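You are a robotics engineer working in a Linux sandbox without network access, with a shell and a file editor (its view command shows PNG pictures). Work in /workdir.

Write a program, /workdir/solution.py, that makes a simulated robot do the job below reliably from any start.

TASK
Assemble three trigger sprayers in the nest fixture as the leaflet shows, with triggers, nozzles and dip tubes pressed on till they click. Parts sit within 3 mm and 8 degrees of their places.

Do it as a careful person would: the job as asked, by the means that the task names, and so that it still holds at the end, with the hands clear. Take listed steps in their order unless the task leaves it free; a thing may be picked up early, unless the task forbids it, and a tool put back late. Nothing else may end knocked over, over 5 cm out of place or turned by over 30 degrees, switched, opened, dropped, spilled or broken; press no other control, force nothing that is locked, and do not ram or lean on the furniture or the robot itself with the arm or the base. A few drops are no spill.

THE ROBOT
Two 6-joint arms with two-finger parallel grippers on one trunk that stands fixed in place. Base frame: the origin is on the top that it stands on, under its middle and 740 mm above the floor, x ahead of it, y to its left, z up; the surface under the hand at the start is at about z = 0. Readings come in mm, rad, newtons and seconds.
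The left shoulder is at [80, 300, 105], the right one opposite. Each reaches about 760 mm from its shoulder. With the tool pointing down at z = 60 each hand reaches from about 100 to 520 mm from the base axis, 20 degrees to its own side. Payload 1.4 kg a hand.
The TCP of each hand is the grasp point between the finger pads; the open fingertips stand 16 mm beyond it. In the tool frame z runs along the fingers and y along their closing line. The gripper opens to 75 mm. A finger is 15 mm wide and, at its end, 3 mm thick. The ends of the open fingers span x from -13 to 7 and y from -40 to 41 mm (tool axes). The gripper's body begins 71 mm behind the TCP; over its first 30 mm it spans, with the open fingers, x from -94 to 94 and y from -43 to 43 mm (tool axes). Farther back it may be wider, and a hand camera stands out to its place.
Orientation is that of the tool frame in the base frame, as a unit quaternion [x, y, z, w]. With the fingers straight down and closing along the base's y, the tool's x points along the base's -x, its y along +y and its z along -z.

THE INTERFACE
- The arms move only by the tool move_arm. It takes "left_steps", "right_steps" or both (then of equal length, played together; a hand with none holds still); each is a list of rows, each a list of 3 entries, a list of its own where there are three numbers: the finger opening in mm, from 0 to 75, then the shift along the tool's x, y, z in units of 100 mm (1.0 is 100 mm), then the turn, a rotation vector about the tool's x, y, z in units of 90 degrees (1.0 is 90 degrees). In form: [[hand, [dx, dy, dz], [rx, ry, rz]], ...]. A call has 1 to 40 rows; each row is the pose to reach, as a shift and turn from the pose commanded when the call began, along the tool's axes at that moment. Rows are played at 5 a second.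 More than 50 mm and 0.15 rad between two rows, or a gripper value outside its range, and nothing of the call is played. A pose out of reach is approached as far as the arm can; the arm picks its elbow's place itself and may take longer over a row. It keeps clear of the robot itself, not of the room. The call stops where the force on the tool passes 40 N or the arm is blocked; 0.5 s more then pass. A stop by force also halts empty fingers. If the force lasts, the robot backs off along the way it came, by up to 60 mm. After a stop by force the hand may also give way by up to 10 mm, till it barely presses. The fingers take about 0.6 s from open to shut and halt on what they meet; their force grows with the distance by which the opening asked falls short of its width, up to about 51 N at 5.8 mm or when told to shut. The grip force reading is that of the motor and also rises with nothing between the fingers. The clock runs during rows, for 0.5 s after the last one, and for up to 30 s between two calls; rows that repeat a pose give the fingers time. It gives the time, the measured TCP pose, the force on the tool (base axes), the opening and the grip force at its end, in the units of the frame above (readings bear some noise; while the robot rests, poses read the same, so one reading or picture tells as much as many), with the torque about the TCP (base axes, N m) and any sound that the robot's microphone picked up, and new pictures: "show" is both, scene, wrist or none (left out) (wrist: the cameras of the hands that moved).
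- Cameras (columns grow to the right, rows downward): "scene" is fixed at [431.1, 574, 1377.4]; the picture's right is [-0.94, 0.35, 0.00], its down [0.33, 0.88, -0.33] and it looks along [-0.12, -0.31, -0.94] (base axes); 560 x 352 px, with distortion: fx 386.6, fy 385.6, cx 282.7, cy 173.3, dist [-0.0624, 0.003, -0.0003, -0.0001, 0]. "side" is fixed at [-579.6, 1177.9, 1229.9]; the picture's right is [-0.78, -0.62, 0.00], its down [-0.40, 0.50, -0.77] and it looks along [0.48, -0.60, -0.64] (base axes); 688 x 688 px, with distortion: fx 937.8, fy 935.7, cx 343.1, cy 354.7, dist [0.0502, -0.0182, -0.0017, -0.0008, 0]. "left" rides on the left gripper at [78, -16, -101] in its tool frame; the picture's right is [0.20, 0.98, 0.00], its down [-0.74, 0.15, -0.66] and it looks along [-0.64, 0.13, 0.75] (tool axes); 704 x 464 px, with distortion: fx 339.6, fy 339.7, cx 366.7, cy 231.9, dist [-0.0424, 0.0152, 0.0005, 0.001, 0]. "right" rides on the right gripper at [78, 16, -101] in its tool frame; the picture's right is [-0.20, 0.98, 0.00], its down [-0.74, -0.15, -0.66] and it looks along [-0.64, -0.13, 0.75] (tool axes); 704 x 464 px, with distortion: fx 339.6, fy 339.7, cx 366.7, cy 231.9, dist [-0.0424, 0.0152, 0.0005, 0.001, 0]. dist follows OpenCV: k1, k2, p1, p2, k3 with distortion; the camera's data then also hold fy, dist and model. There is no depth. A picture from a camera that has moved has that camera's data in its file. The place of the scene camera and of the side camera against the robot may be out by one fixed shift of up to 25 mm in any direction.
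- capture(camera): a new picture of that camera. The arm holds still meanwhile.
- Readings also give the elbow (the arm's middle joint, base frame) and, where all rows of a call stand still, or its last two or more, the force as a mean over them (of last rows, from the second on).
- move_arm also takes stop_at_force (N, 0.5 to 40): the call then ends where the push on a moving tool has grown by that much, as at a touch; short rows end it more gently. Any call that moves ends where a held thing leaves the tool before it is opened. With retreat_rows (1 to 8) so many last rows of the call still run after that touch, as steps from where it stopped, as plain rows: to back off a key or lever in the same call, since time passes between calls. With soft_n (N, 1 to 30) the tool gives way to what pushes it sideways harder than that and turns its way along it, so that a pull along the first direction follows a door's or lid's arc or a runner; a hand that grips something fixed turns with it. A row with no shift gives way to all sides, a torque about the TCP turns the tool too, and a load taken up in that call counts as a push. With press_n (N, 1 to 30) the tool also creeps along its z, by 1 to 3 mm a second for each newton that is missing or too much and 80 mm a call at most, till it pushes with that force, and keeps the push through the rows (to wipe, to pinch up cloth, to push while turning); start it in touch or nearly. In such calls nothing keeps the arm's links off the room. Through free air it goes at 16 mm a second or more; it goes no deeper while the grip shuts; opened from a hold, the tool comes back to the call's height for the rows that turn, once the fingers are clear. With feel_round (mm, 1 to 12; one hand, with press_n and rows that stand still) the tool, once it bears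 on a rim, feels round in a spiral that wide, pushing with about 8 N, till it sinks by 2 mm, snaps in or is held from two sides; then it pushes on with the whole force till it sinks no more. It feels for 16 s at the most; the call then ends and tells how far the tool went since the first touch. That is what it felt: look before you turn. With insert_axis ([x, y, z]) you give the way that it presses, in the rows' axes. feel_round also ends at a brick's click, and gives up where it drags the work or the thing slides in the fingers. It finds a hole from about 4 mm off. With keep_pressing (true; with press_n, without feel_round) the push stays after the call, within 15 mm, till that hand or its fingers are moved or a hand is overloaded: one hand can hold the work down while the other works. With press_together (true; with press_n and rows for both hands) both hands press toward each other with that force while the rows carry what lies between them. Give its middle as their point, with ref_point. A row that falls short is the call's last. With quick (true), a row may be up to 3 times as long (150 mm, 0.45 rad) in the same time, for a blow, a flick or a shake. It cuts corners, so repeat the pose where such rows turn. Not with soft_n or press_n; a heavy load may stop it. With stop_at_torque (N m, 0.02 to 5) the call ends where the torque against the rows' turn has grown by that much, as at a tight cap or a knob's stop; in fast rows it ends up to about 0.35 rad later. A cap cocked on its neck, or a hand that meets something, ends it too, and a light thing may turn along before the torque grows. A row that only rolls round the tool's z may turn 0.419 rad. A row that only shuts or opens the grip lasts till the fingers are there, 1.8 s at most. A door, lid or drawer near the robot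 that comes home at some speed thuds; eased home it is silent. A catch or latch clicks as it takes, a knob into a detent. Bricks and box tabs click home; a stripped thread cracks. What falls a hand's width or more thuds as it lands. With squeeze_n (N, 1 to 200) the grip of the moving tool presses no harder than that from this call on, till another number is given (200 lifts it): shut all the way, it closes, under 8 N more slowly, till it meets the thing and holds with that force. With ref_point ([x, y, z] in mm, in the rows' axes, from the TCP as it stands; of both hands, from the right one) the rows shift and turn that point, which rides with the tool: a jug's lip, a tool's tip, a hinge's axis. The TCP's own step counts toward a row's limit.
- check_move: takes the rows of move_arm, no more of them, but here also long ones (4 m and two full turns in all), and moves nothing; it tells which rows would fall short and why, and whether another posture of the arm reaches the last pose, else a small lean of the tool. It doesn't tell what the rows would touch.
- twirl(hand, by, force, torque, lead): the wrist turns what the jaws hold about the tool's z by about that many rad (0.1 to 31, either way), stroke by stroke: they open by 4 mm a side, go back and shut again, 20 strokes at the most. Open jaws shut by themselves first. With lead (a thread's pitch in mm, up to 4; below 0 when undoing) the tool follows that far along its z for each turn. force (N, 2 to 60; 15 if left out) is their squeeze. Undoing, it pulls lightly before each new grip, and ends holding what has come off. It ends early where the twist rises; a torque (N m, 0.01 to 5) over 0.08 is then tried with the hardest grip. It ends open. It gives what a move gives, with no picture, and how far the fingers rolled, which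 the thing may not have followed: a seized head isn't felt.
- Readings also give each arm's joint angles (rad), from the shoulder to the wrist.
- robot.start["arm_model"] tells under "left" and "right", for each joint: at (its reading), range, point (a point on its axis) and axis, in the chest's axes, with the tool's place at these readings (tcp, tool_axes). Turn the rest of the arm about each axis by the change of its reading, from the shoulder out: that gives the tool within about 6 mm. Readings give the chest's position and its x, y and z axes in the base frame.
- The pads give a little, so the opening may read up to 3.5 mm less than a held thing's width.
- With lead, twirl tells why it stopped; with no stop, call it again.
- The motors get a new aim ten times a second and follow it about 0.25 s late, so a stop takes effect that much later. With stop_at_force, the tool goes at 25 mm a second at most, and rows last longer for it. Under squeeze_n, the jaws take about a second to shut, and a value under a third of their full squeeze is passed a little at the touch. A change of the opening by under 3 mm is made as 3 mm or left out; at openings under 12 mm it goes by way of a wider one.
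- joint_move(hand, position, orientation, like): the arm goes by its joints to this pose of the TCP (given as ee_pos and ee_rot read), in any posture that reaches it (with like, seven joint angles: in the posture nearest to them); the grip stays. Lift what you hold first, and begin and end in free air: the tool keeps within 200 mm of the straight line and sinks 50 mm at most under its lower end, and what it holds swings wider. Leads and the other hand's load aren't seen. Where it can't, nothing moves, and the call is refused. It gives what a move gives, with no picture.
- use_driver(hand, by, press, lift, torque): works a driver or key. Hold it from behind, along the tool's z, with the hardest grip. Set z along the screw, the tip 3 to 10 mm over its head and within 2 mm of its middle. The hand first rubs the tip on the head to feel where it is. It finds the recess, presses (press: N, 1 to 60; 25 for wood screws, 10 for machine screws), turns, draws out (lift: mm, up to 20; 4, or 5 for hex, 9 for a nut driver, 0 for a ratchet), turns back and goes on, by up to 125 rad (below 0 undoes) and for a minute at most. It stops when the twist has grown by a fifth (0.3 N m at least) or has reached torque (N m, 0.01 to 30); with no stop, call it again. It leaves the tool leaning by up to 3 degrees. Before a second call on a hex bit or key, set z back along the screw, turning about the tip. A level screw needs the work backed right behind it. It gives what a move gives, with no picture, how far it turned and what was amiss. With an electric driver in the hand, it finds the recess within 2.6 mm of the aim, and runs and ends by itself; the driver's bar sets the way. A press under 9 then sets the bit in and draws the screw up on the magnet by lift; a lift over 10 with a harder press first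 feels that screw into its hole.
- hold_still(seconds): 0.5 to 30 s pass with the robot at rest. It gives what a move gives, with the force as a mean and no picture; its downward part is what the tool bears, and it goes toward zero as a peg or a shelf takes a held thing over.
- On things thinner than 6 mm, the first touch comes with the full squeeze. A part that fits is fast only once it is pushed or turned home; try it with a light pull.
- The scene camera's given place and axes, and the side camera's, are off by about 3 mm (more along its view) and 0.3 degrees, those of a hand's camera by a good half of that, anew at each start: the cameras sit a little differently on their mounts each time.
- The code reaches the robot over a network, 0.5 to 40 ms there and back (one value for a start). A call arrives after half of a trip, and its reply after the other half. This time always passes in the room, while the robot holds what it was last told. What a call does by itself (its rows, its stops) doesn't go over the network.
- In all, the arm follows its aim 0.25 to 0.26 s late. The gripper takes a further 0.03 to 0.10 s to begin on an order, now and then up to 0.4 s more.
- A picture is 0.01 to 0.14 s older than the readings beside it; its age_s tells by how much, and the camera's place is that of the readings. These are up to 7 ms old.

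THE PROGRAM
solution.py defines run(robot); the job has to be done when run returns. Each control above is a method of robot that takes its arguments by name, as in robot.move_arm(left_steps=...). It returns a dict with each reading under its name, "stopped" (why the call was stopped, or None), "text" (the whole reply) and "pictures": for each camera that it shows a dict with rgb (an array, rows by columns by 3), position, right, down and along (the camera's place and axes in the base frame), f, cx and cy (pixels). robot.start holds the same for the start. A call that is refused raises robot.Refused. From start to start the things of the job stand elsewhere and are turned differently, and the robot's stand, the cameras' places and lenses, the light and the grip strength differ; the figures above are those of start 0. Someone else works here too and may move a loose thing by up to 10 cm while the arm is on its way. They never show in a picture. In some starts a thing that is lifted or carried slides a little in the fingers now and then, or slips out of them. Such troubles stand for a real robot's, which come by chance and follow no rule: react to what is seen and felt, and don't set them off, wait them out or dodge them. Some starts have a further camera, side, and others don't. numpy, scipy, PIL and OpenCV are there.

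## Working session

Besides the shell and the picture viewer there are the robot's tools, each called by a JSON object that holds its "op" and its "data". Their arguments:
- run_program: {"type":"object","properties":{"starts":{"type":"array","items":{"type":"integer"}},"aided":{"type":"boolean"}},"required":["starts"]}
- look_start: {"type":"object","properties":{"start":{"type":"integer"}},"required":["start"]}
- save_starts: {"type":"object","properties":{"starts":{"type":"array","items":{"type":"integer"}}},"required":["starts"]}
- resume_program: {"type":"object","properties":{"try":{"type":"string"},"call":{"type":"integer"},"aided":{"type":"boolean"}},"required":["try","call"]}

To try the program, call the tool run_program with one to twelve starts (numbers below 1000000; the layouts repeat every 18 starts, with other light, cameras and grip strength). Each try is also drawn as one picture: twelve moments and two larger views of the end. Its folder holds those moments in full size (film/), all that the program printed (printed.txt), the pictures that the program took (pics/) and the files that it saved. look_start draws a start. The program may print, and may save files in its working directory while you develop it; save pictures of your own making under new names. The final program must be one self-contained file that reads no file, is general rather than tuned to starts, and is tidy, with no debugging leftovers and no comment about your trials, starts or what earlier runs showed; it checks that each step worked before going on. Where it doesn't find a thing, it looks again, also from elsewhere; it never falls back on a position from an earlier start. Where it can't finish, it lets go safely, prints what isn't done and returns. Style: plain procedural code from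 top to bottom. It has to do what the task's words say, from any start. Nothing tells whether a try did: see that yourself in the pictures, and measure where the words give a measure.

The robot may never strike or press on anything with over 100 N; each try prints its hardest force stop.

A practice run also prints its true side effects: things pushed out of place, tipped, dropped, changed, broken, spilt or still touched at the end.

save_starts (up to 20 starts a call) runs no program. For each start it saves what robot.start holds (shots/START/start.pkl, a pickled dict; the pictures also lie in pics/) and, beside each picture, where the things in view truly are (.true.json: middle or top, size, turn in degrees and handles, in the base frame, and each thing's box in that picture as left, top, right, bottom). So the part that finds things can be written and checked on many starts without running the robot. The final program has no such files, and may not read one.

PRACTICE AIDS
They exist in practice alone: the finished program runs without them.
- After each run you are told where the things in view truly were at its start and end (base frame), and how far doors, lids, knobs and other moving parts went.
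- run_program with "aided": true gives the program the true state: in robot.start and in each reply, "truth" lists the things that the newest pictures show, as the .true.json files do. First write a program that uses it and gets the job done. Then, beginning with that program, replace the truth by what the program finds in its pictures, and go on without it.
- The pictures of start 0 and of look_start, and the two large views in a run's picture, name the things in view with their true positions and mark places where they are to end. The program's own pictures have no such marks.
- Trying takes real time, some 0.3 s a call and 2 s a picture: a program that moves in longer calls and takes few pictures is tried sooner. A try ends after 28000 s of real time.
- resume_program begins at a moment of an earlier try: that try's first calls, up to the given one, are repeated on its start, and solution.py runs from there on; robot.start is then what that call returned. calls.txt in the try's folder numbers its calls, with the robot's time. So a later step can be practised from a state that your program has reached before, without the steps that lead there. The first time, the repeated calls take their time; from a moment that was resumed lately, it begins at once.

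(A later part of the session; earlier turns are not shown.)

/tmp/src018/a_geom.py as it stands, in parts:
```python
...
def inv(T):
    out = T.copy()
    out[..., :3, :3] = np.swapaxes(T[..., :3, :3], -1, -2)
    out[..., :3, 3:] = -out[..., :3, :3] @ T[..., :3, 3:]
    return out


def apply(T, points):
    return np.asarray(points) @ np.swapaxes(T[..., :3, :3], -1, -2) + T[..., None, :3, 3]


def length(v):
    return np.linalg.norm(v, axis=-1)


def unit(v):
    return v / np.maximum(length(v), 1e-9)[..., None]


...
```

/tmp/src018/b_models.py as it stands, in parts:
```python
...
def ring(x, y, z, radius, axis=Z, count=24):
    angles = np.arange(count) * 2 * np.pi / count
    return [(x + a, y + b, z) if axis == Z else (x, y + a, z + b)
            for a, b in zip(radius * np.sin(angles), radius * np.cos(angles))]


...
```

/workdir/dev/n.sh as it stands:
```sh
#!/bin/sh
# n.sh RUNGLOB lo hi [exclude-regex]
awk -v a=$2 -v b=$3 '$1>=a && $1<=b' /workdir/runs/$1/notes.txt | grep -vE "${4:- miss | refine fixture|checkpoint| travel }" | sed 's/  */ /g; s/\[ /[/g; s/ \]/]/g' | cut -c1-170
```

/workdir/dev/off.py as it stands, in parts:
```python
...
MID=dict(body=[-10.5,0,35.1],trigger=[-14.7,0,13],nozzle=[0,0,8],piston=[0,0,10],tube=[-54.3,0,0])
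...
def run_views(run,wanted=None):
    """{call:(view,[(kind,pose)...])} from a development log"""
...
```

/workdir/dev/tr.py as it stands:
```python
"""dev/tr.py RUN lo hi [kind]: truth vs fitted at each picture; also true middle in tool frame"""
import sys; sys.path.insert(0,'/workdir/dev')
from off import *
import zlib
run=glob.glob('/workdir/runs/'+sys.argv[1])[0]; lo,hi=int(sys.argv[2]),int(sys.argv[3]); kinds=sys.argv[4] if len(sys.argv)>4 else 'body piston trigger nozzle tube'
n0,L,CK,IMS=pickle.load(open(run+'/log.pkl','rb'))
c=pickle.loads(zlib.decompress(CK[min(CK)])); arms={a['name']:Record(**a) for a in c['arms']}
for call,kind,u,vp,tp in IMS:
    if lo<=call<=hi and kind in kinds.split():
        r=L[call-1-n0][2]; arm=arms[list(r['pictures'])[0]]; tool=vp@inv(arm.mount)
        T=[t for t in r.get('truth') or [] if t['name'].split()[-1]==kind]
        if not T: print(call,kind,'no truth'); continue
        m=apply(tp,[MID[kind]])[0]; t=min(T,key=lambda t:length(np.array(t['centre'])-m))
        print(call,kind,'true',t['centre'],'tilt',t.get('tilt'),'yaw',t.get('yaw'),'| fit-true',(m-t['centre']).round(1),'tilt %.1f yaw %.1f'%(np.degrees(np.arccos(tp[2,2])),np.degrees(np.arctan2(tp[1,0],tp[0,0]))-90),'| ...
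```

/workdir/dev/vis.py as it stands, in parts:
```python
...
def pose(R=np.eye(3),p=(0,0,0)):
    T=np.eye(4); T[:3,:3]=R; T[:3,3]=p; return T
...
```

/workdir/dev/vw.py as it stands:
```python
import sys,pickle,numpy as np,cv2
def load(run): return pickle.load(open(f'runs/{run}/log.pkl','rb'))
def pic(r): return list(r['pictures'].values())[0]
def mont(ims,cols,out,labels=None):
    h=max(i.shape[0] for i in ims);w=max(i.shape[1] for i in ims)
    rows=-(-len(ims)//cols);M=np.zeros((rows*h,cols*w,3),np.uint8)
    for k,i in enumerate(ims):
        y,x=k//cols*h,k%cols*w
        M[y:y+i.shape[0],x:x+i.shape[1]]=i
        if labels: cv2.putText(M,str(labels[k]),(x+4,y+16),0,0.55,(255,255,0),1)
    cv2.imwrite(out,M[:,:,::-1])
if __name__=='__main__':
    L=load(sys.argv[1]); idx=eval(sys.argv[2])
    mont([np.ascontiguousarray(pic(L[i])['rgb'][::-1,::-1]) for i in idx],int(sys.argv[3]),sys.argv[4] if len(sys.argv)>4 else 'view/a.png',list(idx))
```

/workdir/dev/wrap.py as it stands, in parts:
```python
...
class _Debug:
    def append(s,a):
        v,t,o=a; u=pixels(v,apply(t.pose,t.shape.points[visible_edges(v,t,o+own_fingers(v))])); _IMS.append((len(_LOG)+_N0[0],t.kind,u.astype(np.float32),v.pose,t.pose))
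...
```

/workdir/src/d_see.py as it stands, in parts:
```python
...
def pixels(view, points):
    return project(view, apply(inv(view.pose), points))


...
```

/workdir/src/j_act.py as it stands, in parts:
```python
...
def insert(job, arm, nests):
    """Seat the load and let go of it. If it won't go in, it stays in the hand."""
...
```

```bash
cd /workdir; grep -hE "STOP" runs/020_*/notes.txt | sed 's/; the commanded.*//' | awk '{$2="";print}' | cut -c1-100; echo; dev/n.sh 020_start27 590 775 ' miss | refine |checkpoint| travel | in | REPLY None .\Wstops|candidate' | cut -c1-130
```

```text
296  stopped in row 12 (left hand): the held thing left the tool
389  stopped in row 12 (left hand): the held thing left the tool
564  stopped in row 4 (left hand): the arm was blocked (hand on something outside)
577  stopped in row 4 (left hand): the arm was blocked (hand on something outside)
590  stopped in row 4 (left hand): the arm was blocked (hand on something outside)
133  stopped in row 16 (left hand): the held thing left the tool
395  stopped in row 11 (left hand): the held thing left the tool
558  stopped in row 10 (left hand): the held thing left the tool
647  stopped in row 5 (left hand): the arm was blocked (hand on something outside)
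660  stopped in row 5 (left hand): the arm was blocked (hand on something outside)
324  stopped in row 8 (left hand): the held thing left the tool
655  stopped in row 5 (left hand): the arm was blocked (hand on something outside)
695  stopped in row 5 (left hand): the arm was blocked (hand on something outside)
708  stopped in row 4 (left hand): the arm was blocked (hand on something outside)
720  stopped in row 5 (left hand): the arm was blocked (hand on something outside)
801  stopped in row 4 (left hand): the arm was blocked (hand on something outside)

592 belief 0.69
599 grip nozzle [-0.5 0.1 0.2 -0.1 -0. -0.1] 16.40 17 [0.2 -0.1 0.5]
600 held nozzle 0.73 [-0.3 0.1 -0.4 -1. 1.1 0.9]
603 held nozzle 0.70 [0.1 -0.2 -0.1 0.5 0.5 -0.8]
605 held nozzle 0.71 [0. -0.2 -0.1 0.6 0.5 -0.8]
610 FED nozzle (0, 0) 1.13 [-0.6 -0.2 2.2]
611 press [-2.1 0.9 5.3] 0
612 press [-6.4 1.4 14.1] 0
613 REPLY None ['heard: snap']
613 press [-4. 1.5 16.2] 1
614 ease [-1.2 0.5 3.6] 1
619 body 0.52 0.56 0.21
619 result nozzle 0.81 [-0. 0.5 0.1 -0.1 -0.2 2.1]
619 PLAN tube [338.7 385.9 20.4] left 6.20 False
621 belief 0.67
628 no grip 0.70 15.60 11.80
629 FAILED PICK True
630 PLAN tube [338.6 433.9 20.3] left 6.45 False
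632 belief 0.65
639 grip tube [0.2 0.4 -0.4 -0.1 0. -0.1] 10.40 11.80 [-0.3 -0.6 0.]
640 held tube 0.62 [-0.6 -0.1 -0.4 0.3 -0.2 0.5]
643 held tube 0.61 [0.1 -0. 0.1 0. -0.2 0.1]
645 held tube 0.62 [0.1 -0. 0.1 0. -0.3 0.1]
649 FED tube (0, 0) -0.54 [-1.8 0.5 0.1]
650 press [-3.7 -0.6 -0.2] 0
651 press [-9. 0.7 -0.3] 0
652 press [-12.8 1.2 -1.5] 0
653 press [-16.9 1.2 -1.9] 0
654 press [-21.5 0.6 -2.] 0
656 ease [1.9 0.2 4.5] 0
656 REGRIP 8.29
661 FORGET tube [338.2 235.1 0.]
665 racked 0 0 63.30 0.05
665 racked 0 0 63.76 0.21
665 racked 0 0 63.11 0.02
667 racked 0 0 64.50 0.83
667 racked 0 0 63.76 0.21
667 racked 0 0 63.11 0.02
669 racked 0 0 64.50 0.83
669 racked 0 0 63.76 0.21
669 racked 0 0 63.11 0.02
671 racked 0 0 64.29 0.84
671 racked 0 0 63.78 0.63
671 racked 0 0 63.18 0.25
673 racked 0 0 64.29 0.84
673 racked 0 0 63.78 0.63
673 racked 0 0 63.18 0.25
675 racked 0 0 64.29 0.84
675 racked 0 0 63.78 0.63
675 racked 0 0 62.42 0.25
677 racked 0 0 64.29 0.84
677 racked 0 0 63.78 0.63
677 racked 0 0 62.42 0.25
677 PLAN tube [378.5 237.9 22.8] left 5.40 False
679 belief 0.68
686 no grip 0.56 2.90 11.80
687 FAILED PICK True
688 PLAN tube [338.6 337.9 20.4] left 8.30 False
690 belief 0.70
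697 grip tube [-0.2 -0.3 -0.1 0. -0.1 0.2] 10.40 11.80 [-1. -0.3 -0.1]
698 held tube 0.64 [0. -0. 0. -0. 0.5 0.]
701 held tube 0.59 [-0. -0.1 -0. 0. -0. 0.]
703 held tube 0.55 [0.1 0. 0.1 -0.1 0.1 -0.]
707 FED tube (0, 0) 0.45 [-2.5 0. -0.7]
708 press [-4.1 -0.4 -0.4] 0
709 press [-7.4 -1.3 0.1] 0
710 press [-12.2 -1. -0.1] 0
711 REPLY None ['heard: snap']
711 press [-16.6 0.1 -3.3] 1
712 ease [-5.4 -0.3 -0.3] 1
717 body 0.59 0.60 0.40
717 result tube 0.68 [-0.3 0.1 -0.2 -0. 0.5 0.7]
717 PLAN tube [338.7 385.9 20.4] left 11.44 False
719 belief 0.68
726 no grip 0.76 15.90 11.80
727 FAILED PICK True
728 PLAN tube [338.7 385.9 20.4] left 16.51 False
730 belief 0.68
737 grip tube [-0.1 0.6 -0.2 -0.1 -0. -0.] 10.40 11.80 [-0.4 -0.3 0.3]
738 held tube 0.58 [-0.4 -0.3 -0.3 0.5 0. 0.7]
741 held tube 0.56 [0.1 0.1 0.1 -0.2 0.4 -0.2]
743 held tube 0.56 [0.2 0.1 0.2 -0.2 0.4 -0.2]
747 FED tube (0, 0) 0.12 [-4.5 1.6 1.9]
748 press [-7. -0.6 2.7] 0
749 press [-7. -1.4 2.3] 0
750 press [-11.5 -0.3 0.9] 0
751 REPLY None ['heard: snap']
751 press [-16. 0.7 -0.] 1
752 ease [-5.7 0.3 -1.4] 1
757 body 0.58 0.59 0.38
757 result tube 0.75 [-0.7 -0.1 -0.1 0. 0.4 0.8]
757 PLAN tube [378.8 235.8 22.7] left 16.68 False
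759 belief 0.53
766 no grip 0.59 2.70 11.80
767 FAILED PICK True
768 PLAN tube [382.1 234.1 22.8] left 21.52 False
770 belief -0.28
770 FORGET tube [328.9 233.3 0.]
770 racked 0 0 63.63 -0.10
770 racked 0 0 63.50 -0.16
770 racked 0 0 60.99 -0.41
770 MAKE ROOM tube [389.1 238.4 26.9] inf
770 PLAN tube [389.1 238.4 26.9] left inf False
```

```bash
cd /workdir; for s in 20 22 23 26 27 34; do echo "== $s"; grep -E "FED tube|grip tube|REGRIP|no grip|STOP.*blocked|result tube|RETRY|pop" runs/020_start$s/notes.txt | awk -v a=$(grep -m1 "PLAN tube" runs/020_start$s/notes.txt | cut -d' ' -f1) '$1>=a' | sed 's/  */ /g; s/\[ /[/g; s/STOP.*/STOP/' | cut -c1-52 | tr '\n' ';' | sed 's/tube //g'; echo; done; python3 dev/ov.py 020_start27 "640,645,-662,679,-679,686" 3 400 tube
```

```text
== 20
511 grip [0.4 -0.2 -0.4 -0. 0.1 -0. ] 10.50 11.;521 FED (0, 0) 0.86 [-1.9 0.5 0.3];528 REPLY None ['heard: pop'];528 REGRIP -2.29;538 result 0.69 [-1.3 -0. -0.1 -0.2 0.7 0.9];547 grip [0.6 -0.2 -0.2 0. 0.1 -0.1] 10.50 11.8;557 FED (0, 0) 0.99 [-2.1 0.9 -0.6];564 STOP;565 REGRIP -2.17;577 STOP;578 REGRIP -2.44;590 STOP;591 RETRY;611 grip [0.3 -0.2 0.1 0. 0. -0. ] 10.50 11.80 ;621 FED (0, 0) 6.94 [-2.5 0.5 0.3];621 RETRY;630 FED (0, 0) 1.11 [-5.2 0.5 2.7];642 result 0.77 [-0.7 -0. -0.1 -0.2 0.7 0.4];
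== 22
853 no grip 0.62 15.70 11.80;864 grip [-0.2 0.6 -0.2 -0. -0. 0. ] 10.20 11.8;874 FED (0, 0) 0.90 [0.7 -0.3 1.1];887 result 0.70 [-0.8 0.1 -0.1 0.1 0.8 0.6];896 grip [0.2 0.2 -0.2 0. 0. 0. ] 10.20 11.80 [;915 grip [0.1 0.1 -0.2 -0. -0.1 0. ] 10.20 11.8;925 FED (0, 0) 1.09 [-2. 1.6 -1.5];935 result 0.67 [-0.5 -0.1 -0.1 0.1 0.7 1. ];944 grip [0.3 0.3 -0.1 -0. 0. 0.1] 10.20 11.80 ;963 grip [-0.3 0. -0.1 -0. -0.1 -0. ] 10.20 11.;973 FED (0, 0) 1.21 [-1.5 1.3 1.4];984 result 0.73 [-0.4 0.1 -0.1 0. 0.6 0.9];
== 23
575 no grip 0.68 15.80 11.80;586 grip [-0.1 0.1 -0.3 -0. -0.1 0.1] 10.40 11.;596 FED (0, 0) 0.23 [-2.6 0.6 -0.7];609 result 0.74 [-0.4 0. -0.1 0.1 0.4 0.8];618 grip [0.2 -0.4 -0.3 -0. -0. -0. ] 10.40 11.;628 FED (0, 0) 0.33 [-1.7 0. -0.6];635 REPLY None ['heard: pop'];635 REGRIP -1.16;647 STOP;648 REGRIP 3.34;660 STOP;661 RETRY;681 grip [0.6 0.1 -0.5 0. -0.1 -0.1] 10.40 11.8;691 FED (0, 0) 1.57 [-2. -0.6 -0.8];698 REPLY None ['heard: pop'];699 REGRIP -1.78;709 result 0.75 [-1. 0.1 -0.1 -0.1 0.5 0.9];718 no grip 0.56 15.80 11.80;729 no grip 0.70 15.80 11.80;740 no grip 0.71 15.70 11.80;751 grip [-0.2 -0.2 0. -0. 0.1 0.1] 10.40 11.80;770 grip [0.2 -0.8 -0.4 0. -0. 0.1] 10.40 11.80;780 FED (0, 0) 0.70 [-2.1 0. 0.2];790 result 0.73 [-0.6 0. -0.1 -0.2 1. 0.2];
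== 26
511 grip [-0. 0. -0.1 -0.1 -0. 0.1] 10.40 11.80;530 grip [-0.5 -0.3 -0. -0. -0.2 0.1] 10.30 11.;540 FED (0, 0) 4.73 [-8.6 -0.3 8.7];540 RETRY;549 FED (0, 0) 0.57 [-2.7 1.7 1.1];562 result 0.73 [-0.3 0. -0.1 0. 0.5 0.9];571 grip [0.7 0.1 -0.6 -0. -0. -0. ] 10.30 11.8;590 grip [0. -0.1 -0.3 -0.1 -0.1 -0.1] 10.30 11;600 FED (0, 0) 0.45 [-4.4 1.5 3. ];611 result 0.74 [-0.5 0.1 -0.1 -0.1 0.7 0.2];620 grip [0.7 -0. -0.3 -0.1 0. 0.1] 10.30 11.80;639 grip [-0.8 -0.5 0.2 0. -0.1 0. ] 10.30 11.8;649 FED (0, 0) 1.60 [-5.2 0. 7.7];660 result 0.77 [-0.4 0. -0.1 -0.1 0.5 0.7];
== 27
628 no grip 0.70 15.60 11.80;639 grip [0.2 0.4 -0.4 -0.1 0. -0.1] 10.40 11.8;649 FED (0, 0) -0.54 [-1.8 0.5 0.1];655 STOP;656 REGRIP 8.29;686 no grip 0.56 2.90 11.80;697 grip [-0.2 -0.3 -0.1 0. -0.1 0.2] 10.40 11.;707 FED (0, 0) 0.45 [-2.5 0. -0.7];717 result 0.68 [-0.3 0.1 -0.2 -0. 0.5 0.7];726 no grip 0.76 15.90 11.80;737 grip [-0.1 0.6 -0.2 -0.1 -0. -0. ] 10.40 11;747 FED (0, 0) 0.12 [-4.5 1.6 1.9];757 result 0.75 [-0.7 -0.1 -0.1 0. 0.4 0.8];766 no grip 0.59 2.70 11.80;
== 34
639 no grip 0.67 15.60 11.80;650 no grip 0.69 15.80 11.80;661 grip [-0.1 0.3 -0.4 -0. 0.1 0. ] 10.40 11.8;671 FED (0, 0) 5.45 [-10.5 1.6 9.7];671 RETRY;680 FED (0, 0) 6.30 [-6.6 -0.6 9.7];680 RETRY;689 FED (1.4, 0) 0.92 [-1.9 0.7 0.4];695 STOP;696 REGRIP 3.86;708 STOP;709 REGRIP -7.89;720 STOP;721 RETRY;741 no grip 0.77 0.00 11.80;753 grip [-0.7 0.8 0. -0. -0. 0.1] 10.30 11.80 ;763 FED (0, 0) 2.00 [-2.2 -3.7 -0.8];774 result 0.79 [-0.4 -0.1 -0.1 0.1 0.5 -0.5];784 grip [1.3 0.2 -1.4 -0.1 0.3 -0.2] 10.30 11.;794 FED (0, 0) 0.86 [-4.3 1.6 1.3];801 STOP;802 REGRIP 0.35;824 grip [0.3 0.2 -0.4 -0. 0.1 0.1] 10.40 11.80;834 FED (0, 0) 0.81 [-2.8 1.8 -0.2];846 result 0.76 [-0.3 0. -0.1 -0. 0.5 0.7];855 no grip 0.70 15.80 11.80;866 grip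 [-0.1 0.3 -0. -0.1 0. 0.1] 10.40 11.80;876 FED (0, 0) 5.01 [-8.7 -0.1 7.2];876 RETRY;885 FED (0, 0) 1.55 [-2.1 -0.4 -1.2];898 result 0.76 [-0.1 0. -0.1 0. 0.5 0.8];
```

View /workdir/view/a.png

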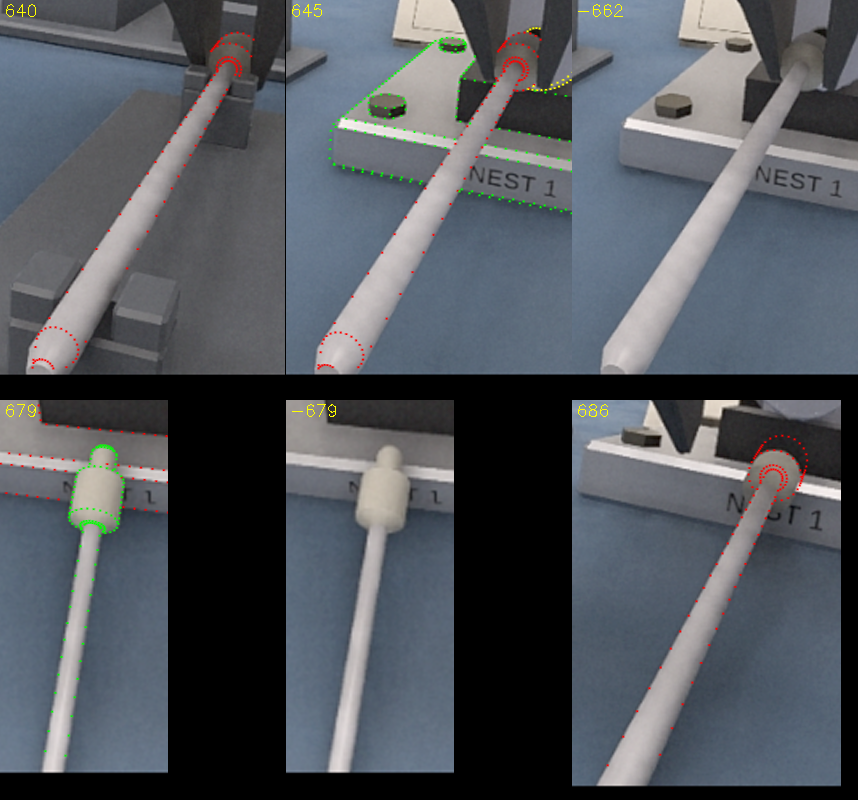

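```bash
cd /workdir; cat > dev/pr.py <<'EOF'
"""pr.py RUN lo hi : reported TCP relative to first call, force, width, sounds"""
import sys,glob,pickle,numpy as np
from scipy.spatial.transform import Rotation as R
run=glob.glob('/workdir/runs/'+sys.argv[1])[0]; lo,hi=int(sys.argv[2]),int(sys.argv[3])
n0,L,CK,IMS=pickle.load(open(run+'/log.pkl','rb')); ref=None
for c in range(lo,hi+1):
    n,k,r=L[c-1-n0]; h='left' if 'left_steps' in k else 'right'; Q=R.from_quat(r[h+'_ee_rot']); p=np.array(r[h+'_ee_pos'])+Q.apply([0,0,15])
    if ref is None: ref=p,Q; print('ref',p.round())
    f=lambda a,d=1:' '.join('%.*f'%(d,x) for x in a)
    tr=[t for t in r.get('truth') or [] if r.get('pictures') and len(sys.argv)>4 and t['name'].split()[-1] in sys.argv[4] and abs(t['centre'][1]-p[1])<35 and abs(t['centre'][0]-p[0])<80]
    print(c,'p',f(p-ref[0]),'| r',f(np.degrees((Q*ref[1].inv()).as_rotvec())),'| F',f(r.get(h+'_mean force',r[h+'_wrist_force']),0),'| w',r[h+'_width'],r['text'].partition('heard:')[2].split('\n')[0],'STOP' if r['stopped'] else '',*[(t['centre'],t['tilt'],t['yaw']) for t in tr])
EOF
python3 dev/pr.py 020_start20 521 538 "tube body"; python3 dev/pr.py 020_start20 557 594 "tube body"
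```

```text
ref [384. 284.  55.]
521 p 0.0 0.0 0.0 | r 0.0 0.0 0.0 | F -2 0 0 | w 10.5  
522 p 1.8 0.0 1.5 | r 0.1 -0.3 -0.1 | F -4 -0 -1 | w 10.5  
523 p 2.7 0.5 2.3 | r 0.1 -0.5 0.0 | F -6 -0 -0 | w 10.5  
524 p 3.8 -0.8 3.4 | r 0.2 -0.8 -0.2 | F -14 0 -2 | w 10.5  
525 p 5.0 0.2 4.5 | r 0.1 -0.9 0.1 | F -16 -0 -2 | w 10.5  
526 p 6.5 -0.6 5.5 | r 0.1 -1.2 -0.0 | F -19 1 -2 | w 10.5  snap 
527 p 4.5 -0.5 4.3 | r 0.3 -0.9 -0.0 | F -13 1 -2 | w 10.5  
528 p 2.8 -0.6 3.2 | r 0.1 -0.4 -0.1 | F -5 0 -0 | w 10.5  pop 
529 p 2.9 -0.5 3.1 | r 0.1 -0.4 -0.1 | F -5 -0 -1 | w 21.5  snap 
530 p 1.3 -1.2 1.0 | r 0.2 -0.2 -0.3 | F -0 0 0 | w 21.5  
531 p 0.9 -1.1 0.6 | r 0.2 -0.2 -0.2 | F -0 0 -0 | w 18.5  
532 p 0.9 -1.0 0.5 | r 0.2 -0.2 -0.2 | F -0 -0 -0 | w 15.5  
533 p 1.0 -1.8 0.4 | r 0.2 -0.2 -0.3 | F -0 0 -0 | w 10.5  
534 p 1.0 -1.6 0.4 | r 0.2 -0.2 -0.3 | F -0 -0 -0 | w 21.5  
535 p -2.8 -1.0 1.3 | r 0.1 -0.2 -0.3 | F 3 -0 -0 | w 21.5  
536 p -0.1 -0.5 24.8 | r 0.2 -0.6 -0.2 | F -0 0 -1 | w 21.5  
537 p -0.9 -0.6 25.3 | r 0.1 -0.3 -0.3 | F -0 -0 -1 | w 60.5  
538 p -0.9 -0.6 25.4 | r 0.1 -0.3 -0.3 | F -1 -0 -1 | w 60.5   ([422.0, 285.0, 51.0], 1, -90.0) ([344.0, 285.0, 45.0], 91, -90.0)
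ref [382. 193.  56.]
557 p 0.0 0.0 0.0 | r 0.0 0.0 0.0 | F -2 1 -1 | w 10.5  
558 p 2.8 1.5 1.1 | r 0.0 -0.4 -0.1 | F -4 0 -1 | w 10.5  
559 p 4.0 1.8 2.0 | r 0.0 -0.8 -0.1 | F -8 2 -2 | w 10.5  
560 p 5.1 1.9 2.9 | r 0.0 -0.9 0.0 | F -12 1 -2 | w 10.5  
561 p 6.0 2.3 3.1 | r -0.0 -1.0 0.1 | F -14 0 -1 | w 10.5  
562 p 6.7 2.0 3.9 | r -0.0 -1.4 0.1 | F -19 2 -2 | w 10.5  
563 p 7.8 1.8 5.1 | r -0.0 -1.4 0.1 | F -25 3 -3 | w 10.5  
564 p 2.9 2.0 1.7 | r 0.1 -0.3 0.0 | F -1 -1 -1 | w 10.5  STOP
565 p 2.5 2.2 1.4 | r 0.0 -0.2 -0.1 | F -2 -0 -1 | w 10.5  
566 p 2.5 2.2 1.3 | r 0.1 -0.1 -0.1 | F -2 -0 -0 | w 21.5  
567 p 1.5 -1.1 0.9 | r -0.3 -0.3 -0.2 | F 2 -1 0 | w 21.5  
568 p 2.0 -1.2 0.2 | r -0.2 -0.5 -0.2 | F -2 2 -0 | w 18.5  
569 p 2.0 -0.5 0.5 | r -0.2 -0.5 -0.2 | F -2 0 -1 | w 15.5  
570 p 1.7 -0.5 0.2 | r -0.2 -0.5 -0.2 | F -1 0 0 | w 10.5  
571 p 3.0 1.1 1.4 | r -0.1 -0.8 0.2 | F -4 0 -1 | w 10.5  
572 p 4.1 1.6 2.2 | r 0.0 -1.1 0.3 | F -7 1 -0 | w 10.5  
573 p 5.0 2.0 3.6 | r -0.0 -1.6 0.4 | F -9 -1 -0 | w 10.5  
574 p 6.0 2.4 4.4 | r 0.1 -1.7 0.6 | F -18 0 -2 | w 10.5  
575 p 7.0 2.5 5.0 | r 0.1 -1.9 0.6 | F -21 1 -1 | w 10.5  
576 p 7.9 3.0 5.8 | r -0.0 -2.1 0.8 | F -22 -1 -1 | w 10.5  
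577 p 3.1 1.9 2.5 | r 0.1 -1.0 0.4 | F -3 -1 -0 | w 10.5  STOP
578 p 2.4 2.1 1.7 | r 0.1 -0.8 0.3 | F -2 -1 -1 | w 10.5  
579 p 2.3 2.2 1.6 | r 0.1 -0.8 0.3 | F -2 0 -1 | w 21.5  
580 p 1.5 -0.4 -0.5 | r -0.2 -0.5 -0.1 | F -1 0 1 | w 21.5  
581 p 1.4 -0.7 -0.9 | r -0.2 -0.5 -0.2 | F 2 -1 0 | w 18.5  
582 p 1.9 -0.3 -1.2 | r -0.2 -0.6 -0.2 | F 1 -1 1 | w 15.5  
583 p 1.9 -0.2 -0.8 | r -0.3 -0.6 -0.2 | F 1 -1 0 | w 10.5  
584 p 2.5 -0.5 -0.0 | r 0.0 -0.9 -0.1 | F -4 1 -0 | w 10.5  
585 p 4.2 1.3 1.1 | r 0.1 -1.2 0.3 | F -8 1 -2 | w 10.5  
586 p 5.0 1.5 1.9 | r 0.1 -1.4 0.4 | F -12 0 -2 | w 10.5  
587 p 5.9 2.0 2.5 | r 0.1 -1.5 0.5 | F -16 0 -2 | w 10.5  
588 p 7.1 2.0 3.4 | r 0.1 -1.8 0.6 | F -19 -0 -2 | w 10.5  
589 p 7.9 2.6 3.8 | r 0.1 -2.0 0.6 | F -21 -0 -1 | w 10.5  
590 p 2.8 1.8 0.4 | r 0.0 -0.8 0.3 | F -2 -1 -0 | w 10.5  STOP
591 p 2.5 1.9 0.2 | r 0.0 -0.6 0.3 | F -2 -1 -1 | w 10.5  
592 p -20.4 0.1 2.2 | r -0.2 -1.4 0.3 | F 2 0 -0 | w 10.5  
593 p -53.9 -129.6 -10.4 | r 0.6 -3.8 -44.8 | F -2 1 0 | w 10.5  
594 p -53.6 -130.1 -10.2 | r 0.7 -4.0 -45.1 | F -1 1 -0 | w 10.5  
```

```bash
cd /workdir; dev/n.sh 020_start34 168 250 ' miss | refine |checkpoint| travel | in | REPLY None .\Wstops|candidate|belief' | cut -c1-100;  dev/n.sh 020_start23 210 246 ' miss | refine |checkpoint| travel | in | REPLY None .\Wstops|candidate|belief' | cut -c1-100; python3 dev/tr.py 020_start34 178 226 piston; python3 dev/ov.py 020_start34 "179,180,-180,183,-183,201,204,-204" 4 250 piston
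```

```text
170 body 0.63 0.64 0.23
170 result piston 0.72 [-0. 0.4 -0.1 -1. 0.1 0.]
170 PLAN piston [157.4 -38. 0.5] left 1.55 False
179 grip piston [-0.1 0.1 -0.2 0. -0. -0.] 8.00 9.60 [-0.1 0.4 -0.1]
180 held piston 0.58 [-0.7 -0.3 -0.6 0.5 0.2 -0.3]
183 held piston 0.49 [2.3 -0.6 -2.4 1. 11.1 -0.5]
183 SLID
183 PUT ASIDE
185 held piston 0.63 [-0.6 0.2 0.7 -0.4 -3.4 0.3]
191 PLAN piston [170.2 -89.7 0.] left 1.79 False
200 grip piston [-0.2 0.2 -0.1 0. -0.1 -0.] 8.00 9.60 [-0.5 1.5 -0.]
201 held piston 0.72 [-0.5 -0.7 -0.4 1.1 0.2 -0.6]
204 held piston 0.54 [2.5 -0.6 -2.7 1. 12. -0.3]
204 SLID
204 PUT ASIDE
206 held piston 0.63 [-0.8 0.3 0.9 -0.4 -4.1 0.3]
212 PLAN piston [170.1 -90. 0.] left 2.24 False
221 grip piston [0.2 0.1 -0.1 -0. 0. -0.1] 8.00 9.60 [-0.7 1.7 0.4]
222 held piston 0.72 [-0.2 -0.7 -0.2 1.2 0.2 -0.7]
225 held piston 0.59 [2.5 -0.5 -2.7 0.7 11.4 -0.3]
225 SLID
225 PUT ASIDE
227 held piston 0.52 [-2.6 0.6 2.6 0.1 -12.4 0.5]
233 PLAN piston [191.9 90.1 0.] left 2.08 False
235 PLAN piston [195.9 90.3 0.] left 2.10 False
244 grip piston [-0.2 0.5 -0.1 -0. -0. -0.1] 8.20 9.60 [-0.5 0.9 -0.1]
245 held piston 0.61 [-0.6 -0.2 -0.7 0. 0.8 0.]
248 held piston 0.53 [-0. -0.1 0.1 0. -0.1 0.]
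250 held piston 0.49 [-0.3 0.1 -0.1 -0.1 -0.8 0.1]
217 grip piston [-0.3 0.2 0.2 -0.1 -0.1 -0.1] 8.00 9.60 [0.6 0.4 0.1]
218 held piston 0.58 [-0. 0.1 -0.3 -0.4 0.9 0.2]
221 held piston 0.50 [0. -0.1 -0. 0. 0.2 0.1]
223 held piston 0.53 [2.4 -0.5 -2.8 0.7 11.4 -0.2]
223 SLID
223 PUT ASIDE
225 held piston 0.54 [-2.4 0.2 2.5 -0.1 -12. 0.2]
231 PLAN piston [191.1 -9.2 0.] left 1.82 False
240 grip piston [0.1 -0.1 0.4 -0.1 -0.1 0.] 8.00 9.60 [-0.1 0.5 0.1]
241 held piston 0.56 [0.9 0.3 -0.6 -0.7 3.3 0.4]
244 held piston 0.42 [2.4 -0.6 -2.5 1. 10.9 -0.5]
244 SLID
244 PUT ASIDE
246 held piston 0.68 [-2.4 0.4 2.8 -1. -12.1 0.7]
180 piston true [158.0, -38.0, 11.0] tilt 0 yaw 161.0 | fit-true [-0.6 -1.   0.1] tilt 0.7 yaw 24.5 | in tool [ 3.5  0.8 18.4] lean 30
183 piston true [419.0, 199.0, 89.0] tilt 1 yaw -134.0 | fit-true [-1.9 -0.7  0.2] tilt 10.7 yaw 89.2 | in tool [ 2.1  0.1 18.6] lean 31
185 piston true [169.0, -91.0, 35.0] tilt 11 yaw 160.0 | fit-true [ 0.4  1.6 -0.1] tilt 3.1 yaw 23.1 | in tool [ 2.4 -1.5 18.5] lean 41
193 piston true [172.0, -92.0, 10.0] tilt 0 yaw 159.0 | fit-true [0.4 0.5 0. ] tilt 0.1 yaw -7.4 | in tool [ 6.8  9.2 94.7] lean 21
196 piston true [172.0, -92.0, 10.0] tilt 0 yaw 159.0 | fit-true [-0.   0.4  0.1] tilt 0.1 yaw -7.2 | in tool [ 5.7 -0.1 24.8] lean 30
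201 piston true [171.0, -92.0, 10.0] tilt 1 yaw 158.0 | fit-true [0.  0.2 0.7] tilt 1.4 yaw -7.3 | in tool [ 3.1 -0.5 19.7] lean 30
204 piston true [415.0, 199.0, 87.0] tilt 0 yaw -106.0 | fit-true [-2.1 -0.4  0.9] tilt 12.4 yaw 89.1 | in tool [ 2.5 -0.5 19.4] lean 30
206 piston true [171.0, -91.0, 35.0] tilt 12 yaw 167.0 | fit-true [0.7 1.8 0.3] tilt 3.9 yaw 1.1 | in tool [ 2.4 -1.5 19.4] lean 42
214 piston true [170.0, -94.0, 10.0] tilt 0 yaw 165.0 | fit-true [0.5 0.3 0. ] tilt 0.1 yaw -30.4 | in tool [ 8.6 13.1 95.3] lean 24
217 piston true [170.0, -94.0, 10.0] tilt 0 yaw 165.0 | fit-true [0.7 0.1 0. ] tilt 0.1 yaw -30.2 | in tool [ 6.5  0.1 24.3] lean 30
222 piston true [169.0, -94.0, 10.0] tilt 2 yaw 164.0 | fit-true [0.8 0.1 0.2] tilt 1.4 yaw -30.4 | in tool [ 3.4 -1.1 19.7] lean 30
225 piston true [417.0, 199.0, 87.0] tilt 0 yaw -77.0 | fit-true [-2.9 -0.3  0.8] tilt 11.9 yaw 89.4 | in tool [ 2.6 -0.5 19.9] lean 30
```

View /workdir/view/a.png

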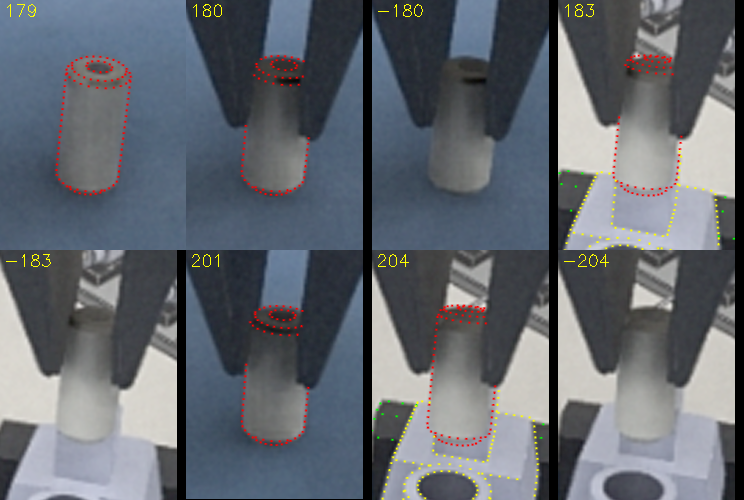

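```bash
cd /workdir; cat > dev/sl.py <<'EOF'
"""true motion of held parts since the fresh look; only those that moved or were fitted as moved"""
import sys; sys.path.insert(0,'/workdir/dev')
from off import *
import zlib,re
for run in sorted(glob.glob('/workdir/runs/'+sys.argv[1])):
    n0,L,CK,IMS=pickle.load(open(run+'/log.pkl','rb')); c=pickle.loads(zlib.decompress(CK[min(CK)])); arms={a['name']:Record(**a) for a in c['arms']}
    N=[l.split() for l in open(run+'/notes.txt')]; grips={int(l[0])+1 for l in N if l[1:2]==['grip']}; out=[]; n=0
    for l in N:
        if l[1:2]!=['held']: continue
        call,kind,share=int(l[0]),l[2],l[3]; _,_,u,vp,tp=[m for m in IMS if m[0]==call and m[1]==kind][0]
        r=L[call-1-n0][2]; tool=vp@inv(arms[list(r['pictures'])[0]].mount); m=apply(tp,[MID[kind]])[0]
        T=[t for t in r.get('truth') or [] if t['name'].split()[-1]==kind and length(np.array(t['centre'])-m)<30]
        if not T: continue
        t=T[0]; now=np.r_[apply(inv(tool),[t['centre']])[0]]; fit=apply(inv(tool),[m])[0]; ft=np.degrees(np.arccos(tp[2,2])) if kind!='tube' else 90+np.degrees(np.arcsin(tp[2,0]))
        if call in grips: ref,fref=now,fit; n+=1; last=None; continue
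        d,df=now-ref,fit-fref
        if length(d[[0,2]])>2 or length(df)>1.2 or abs(ft-t['tilt'])>4:
            if last is None or length(d-last[0])>1.5 or length(df-last[1])>1: out.append('%d %s(%s) true %.0f,%.0f t%d fit %.0f,%.0f t%d g%.0f'%(call,kind[:3],share[1:],d[0],d[2],t['tilt'],df[0],df[2],ft,np.degrees(np.arctan2(-tool[2,0],-tool[2,2]))))
            last=d,df
    print(run[-7:],n,'grips:','; '.join(out))
EOF
python3 dev/sl.py '020_*'
```

```text
start20 21 grips: 111 bod(.69) true -2,-0 t0 fit 0,-0 t0 g5; 157 pis(.52) true 1,0 t2 fit 1,-1 t10 g31; 178 pis(.59) true -2,0 t1 fit 0,-0 t3 g29; 246 pis(.56) true -2,-2 t2 fit 0,-0 t0 g21; 277 tri(.70) true 3,1 t34 fit 0,0 t33 g13; 313 tri(.85) true -2,-1 t33 fit 0,-0 t33 g-3; 424 tri(.73) true -1,-2 t1 fit -0,-0 t0 g53; 594 tub(.58) true 1,-2 t93 fit -4,3 t91 g41; 626 tub(.51) true -2,1 t90 fit 0,0 t89 g38
start22 34 grips: 106 bod(.54) true -3,-0 t1 fit -0,0 t0 g16; 108 bod(.52) true -3,2 t1 fit -0,0 t0 g15; 160 bod(.80) true 2,-2 t2 fit 1,-0 t2 g-44; 209 pis(.40) true -2,1 t1 fit -0,-0 t0 g30; 233 pis(.46) true -2,1 t1 fit 1,-1 t12 g31; 235 pis(.46) true 0,-0 t13 fit 1,-1 t4 g43; 256 pis(.47) true -1,0 t2 fit 1,-1 t8 g33; 274 pis(.38) true -1,0 t2 fit 1,-2 t9 g32; 282 pis(.38) true -0,-0 t1 fit -1,1 t9 g32; 306 pis(.48) true -2,-0 t1 fit 3,-3 t26 g21; 308 pis(.45) true -1,-1 t27 fit 1,-1 t19 g47; 330 pis(.53) true -2,-0 t90 fit 0,3 t74 g5; 351 pis(.46) true -0,-1 t175 fit -0,0 t0 g46; 371 pis(.45) true -2,-0 t179 fit 0,-0 t3 g31; 373 pis(.38) true -1,1 t177 fit 1,-2 t7 g34; 375 pis(.49) true -0,-0 t169 fit 1,-2 t0 g41; 394 pis(.43) true -2,1 t179 fit 1,-2 t11 g30; 412 pis(.72) true 2,0 t90 fit 0,-0 t89 g5; 432 pis(.43) true -3,-0 t174 fit -3,4 t10 g-37; 451 pis(.43) true -4,1 t179 fit 0,-1 t3 g21; 453 pis(.39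) true -4,2 t176 fit 0,-1 t0 g25; 459 pis(.37) true -4,1 t175 fit 1,-2 t6 g25; 461 pis(.54) true -1,1 t169 fit 1,-2 t0 g31; 482 pis(.37) true -4,3 t178 fit -0,-0 t0 g29; 493 pis(.43) true -5,3 t179 fit 5,4 t14 g29; 501 pis(.43) true -5,4 t166 fit 4,8 t16 g45; 503 pis(.37) true -4,4 t177 fit 1,10 t11 g28; 527 tri(.55) true -3,-0 t4 fit 0,0 t2 g4; 577 tri(.63) true -2,2 t1 fit -0,0 t0 g23; 625 tri(.44) true -2,2 t4 fit 1,3 t4 g22; 666 tri(.72) true -2,0 t0 fit 0,-0 t0 g3; 700 tri(.82) true 1,2 t88 fit 0,-0 t87 g-6; 719 tri(.62) true 1,2 t46 fit -0,0 t47 g-13; 741 tri(.74) true -3,-0 t1 fit 0,-0 t0 g3; 776 noz(.77) true -3,1 t2 fit 0,-0 t0 g17; 829 noz(.83) true -4,-1 t2 fit 0,0 t0 g16; 921 tub(.56) true -2,1 t90 fit 0,0 t90 g38; 969 tub(.54) true -2,1 t91 fit -0,-1 t90 g39
start23 26 grips: 76 bod(.61) true 2,-1 t0 fit 0,-0 t0 g5; 124 bod(.64) true -2,-0 t1 fit 0,0 t0 g15; 149 bod(.65) true 2,2 t1 fit -0,0 t1 g50; 170 bod(.58) true -2,1 t1 fit -0,0 t0 g15; 197 pis(.46) true -2,1 t1 fit -0,0 t3 g29; 223 pis(.53) true -1,0 t1 fit 1,-2 t11 g31; 244 pis(.42) true -1,-0 t4 fit 1,-1 t10 g34; 293 pis(.51) true -1,1 t65 fit 1,-1 t117 g-29; 313 pis(.57) true 1,0 t171 fit -1,2 t11 g-36; 333 pis(.30) true -0,-1 t178 fit 3,-1 t26 g29; 335 pis(.30) true -2,0 t179 fit -0,-0 t0 g29; 392 tri(.70) true -2,0 t44 fit 0,1 t42 g-6; 664 tub(.52) true 2,2 t94 fit -2,5 t92 g41
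start26 23 grips: 144 bod(.40) true -1,2 t3 fit 0,0 t0 g55; 163 bod(.56) true -2,-0 t1 fit 0,-0 t0 g25; 220 pis(.51) true -2,1 t2 fit 0,0 t0 g22; 244 pis(.47) true -0,1 t65 fit -0,-0 t114 g-20; 263 pis(.52) true 0,-1 t172 fit -0,0 t1 g46; 282 pis(.39) true -3,-1 t178 fit 0,-0 t3 g21; 284 pis(.42) true -0,-1 t175 fit 0,-0 t0 g25; 396 tri(.74) true -2,1 t1 fit 0,0 t0 g3; 398 tri(.72) true -1,2 t1 fit 0,0 t0 g3; 489 noz(.79) true 2,0 t0 fit 0,-1 t0 g-25; 534 tub(.61) true -1,2 t91 fit -0,-0 t90 g38; 575 tub(.72) true -0,-2 t93 fit 0,-0 t91 g2; 594 tub(.58) true -2,1 t90 fit -0,-0 t90 g38; 624 tub(.76) true 2,-1 t92 fit 0,-1 t91 g2; 643 tub(.61) true -1,2 t90 fit -0,-0 t91 g37; 645 tub(.60) true -0,3 t89 fit -0,-0 t90 g36
start27 26 grips: 57 bod(.60) true -0,1 t4 fit 1,2 t2 g15; 131 bod(.58) true -4,1 t1 fit 0,0 t0 g25; 209 pis(.60) true -2,2 t1 fit 0,0 t0 g31; 234 pis(.51) true -2,-0 t1 fit 1,-1 t11 g30; 257 pis(.47) true -1,-1 t1 fit 1,-2 t13 g29; 305 tri(.64) true 3,-1 t33 fit 0,0 t32 g3; 341 tri(.74) true -0,1 t33 fit -0,-1 t27 g6; 395 tri(.86) true 0,-2 t48 fit 0,-0 t48 g24
start34 28 grips: 57 bod(.62) true -2,-1 t1 fit 0,0 t0 g16; 157 pis(.55) true -2,-0 t1 fit 0,0 t0 g30; 183 pis(.49) true -1,0 t1 fit 1,-1 t10 g31; 185 pis(.63) true -1,0 t11 fit 1,-1 t3 g41; 204 pis(.54) true -1,-0 t0 fit 1,-1 t12 g30; 225 pis(.59) true -1,0 t0 fit 1,-2 t11 g30; 277 pis(.56) true 0,2 t65 fit -0,2 t111 g-19; 296 pis(.51) true -1,-4 t172 fit -2,-2 t9 g47; 316 pis(.47) true -2,-1 t176 fit 1,-1 t10 g34; 318 pis(.41) true -1,-1 t166 fit 0,-0 t8 g44; 337 pis(.51) true -1,1 t176 fit 0,-0 t0 g24; 339 pis(.41) true -0,0 t176 fit 0,-0 t0 g25; 379 tri(.84) true -2,-0 t33 fit -0,0 t34 g7; 433 tri(.83) true -4,-1 t34 fit 0,-1 t31 g-14; 453 tri(.67) true -2,-0 t0 fit 0,0 t0 g3; 507 tri(.80) true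 -3,-3 t1 fit -0,-0 t0 g63; 540 noz(.74) true -0,2 t1 fit -0,-0 t0 g14; 587 noz(.78) true -2,-1 t1 fit -0,0 t0 g16; 589 noz(.74) true -2,1 t1 fit -0,0 t0 g15; 724 tub(.57) true 4,0 t95 fit -3,4 t93 g41; 757 tub(.60) true 1,0 t90 fit -1,-1 t89 g38
```

```bash
cd /workdir; cat > /tmp/d.py <<'EOF'
import sys; sys.path.insert(0,'/workdir/dev')
from off import *
ims=[]; R=[]
for run in sorted(glob.glob('/workdir/runs/020_*')):
    n0,L,CK,IMS=pickle.load(open(run+'/log.pkl','rb'))
    N=[l.split() for l in open(run+'/notes.txt')]; calls={int(l[0]) for l in N if l[1:2]==['belief'] or l[1:3]==['result','piston']}&{m[0] for m in IMS if m[1]=='piston'}
    V,_=run_views(os.path.basename(run),calls)
    for c,(v,TT) in V.items():
        tp=[p for k,p in TT if k=='piston'][0]; m=apply(tp,[MID['piston']])[0]
        T=[t for t in L[c-1-n0][2]['truth'] if 'piston' in t['name'] and length(np.array(t['centre'])-m)<4]
        if not T: continue
        toward=unit(v.pose[:3,3]-m); cs=toward@tp[:3,2]; z=20 if cs>0 else 0
        g=v.rgb.astype(np.float32).mean(2)
        f=lambda r:np.median(cv2.remap(g,pixels(v,apply(tp,ring(0,0,z,r,count=12)))[None].astype(np.float32),None,cv2.INTER_LINEAR))
        R.append((T[0]['tilt'],abs(cs),f(0.8)/f(3.1),f(3.1),m[2]>40))
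        if T[0]['tilt']>45 or len(R)%6==0:
            u=pixels(v,m[None])[0]; im=cv2.warpAffine(v.rgb,np.array([[-2.,0,2*u[0]+60],[0,-2,2*u[1]+60]]),(120,120),flags=cv2.INTER_CUBIC); cv2.putText(im,'t%d %.2f'%(R[-1][0],R[-1][2]),(2,12),0,.45,(255,255,0)); ims.append(im)
R=np.array(R); print('up  ',np.sort(R[(R[:,0]<20)&(R[:,4]==0),2])); print('seat',np.sort(R[(R[:,0]<20)&(R[:,4]==1),2])); print('down',np.sort(R[R[:,0]>160,2])); print('side',R[abs(R[:,0]-90)<20][:,1:3].tolist())
ims+=[ims[0]*0]*(-len(ims)%8); cv2.imwrite('view/a.png',np.vstack([np.hstack(ims[i:i+8]) for i in range(0,len(ims),8)])[:,:,::-1])
EOF
OMP_NUM_THREADS=1 python3 /tmp/d.py | sed 's/\(\.[0-9][0-9]\)[0-9]*/\1/g'
```

```text
up   [0.48 0.48 0.49 0.49 0.49 0.5  0.5  0.5  0.5  0.5  0.5  0.5  0.52 0.52 0.52 0.53 0.54 0.56 0.57 0.57 0.64 0.68 0.76 0.76 0.85 0.99 1.23 1.75 1.95 2.03 2.08]
seat [0.5  0.5  0.5  0.51 0.52 0.52 0.53 0.53 0.53 0.53 0.61 0.63 0.71 1.1 ]
down [0.96 1.   1.   1.01 1.01 1.01 1.03 1.03 1.05 1.05 1.06 1.06 1.08]
side [[0.45, 0.82], [0.11, 1.06], [0.12, 1.05], [0.44, 0.54], [0.66, 1.00], [0.65, 1.01], [0.10, 1.09], [0.11, 1.09]]
```

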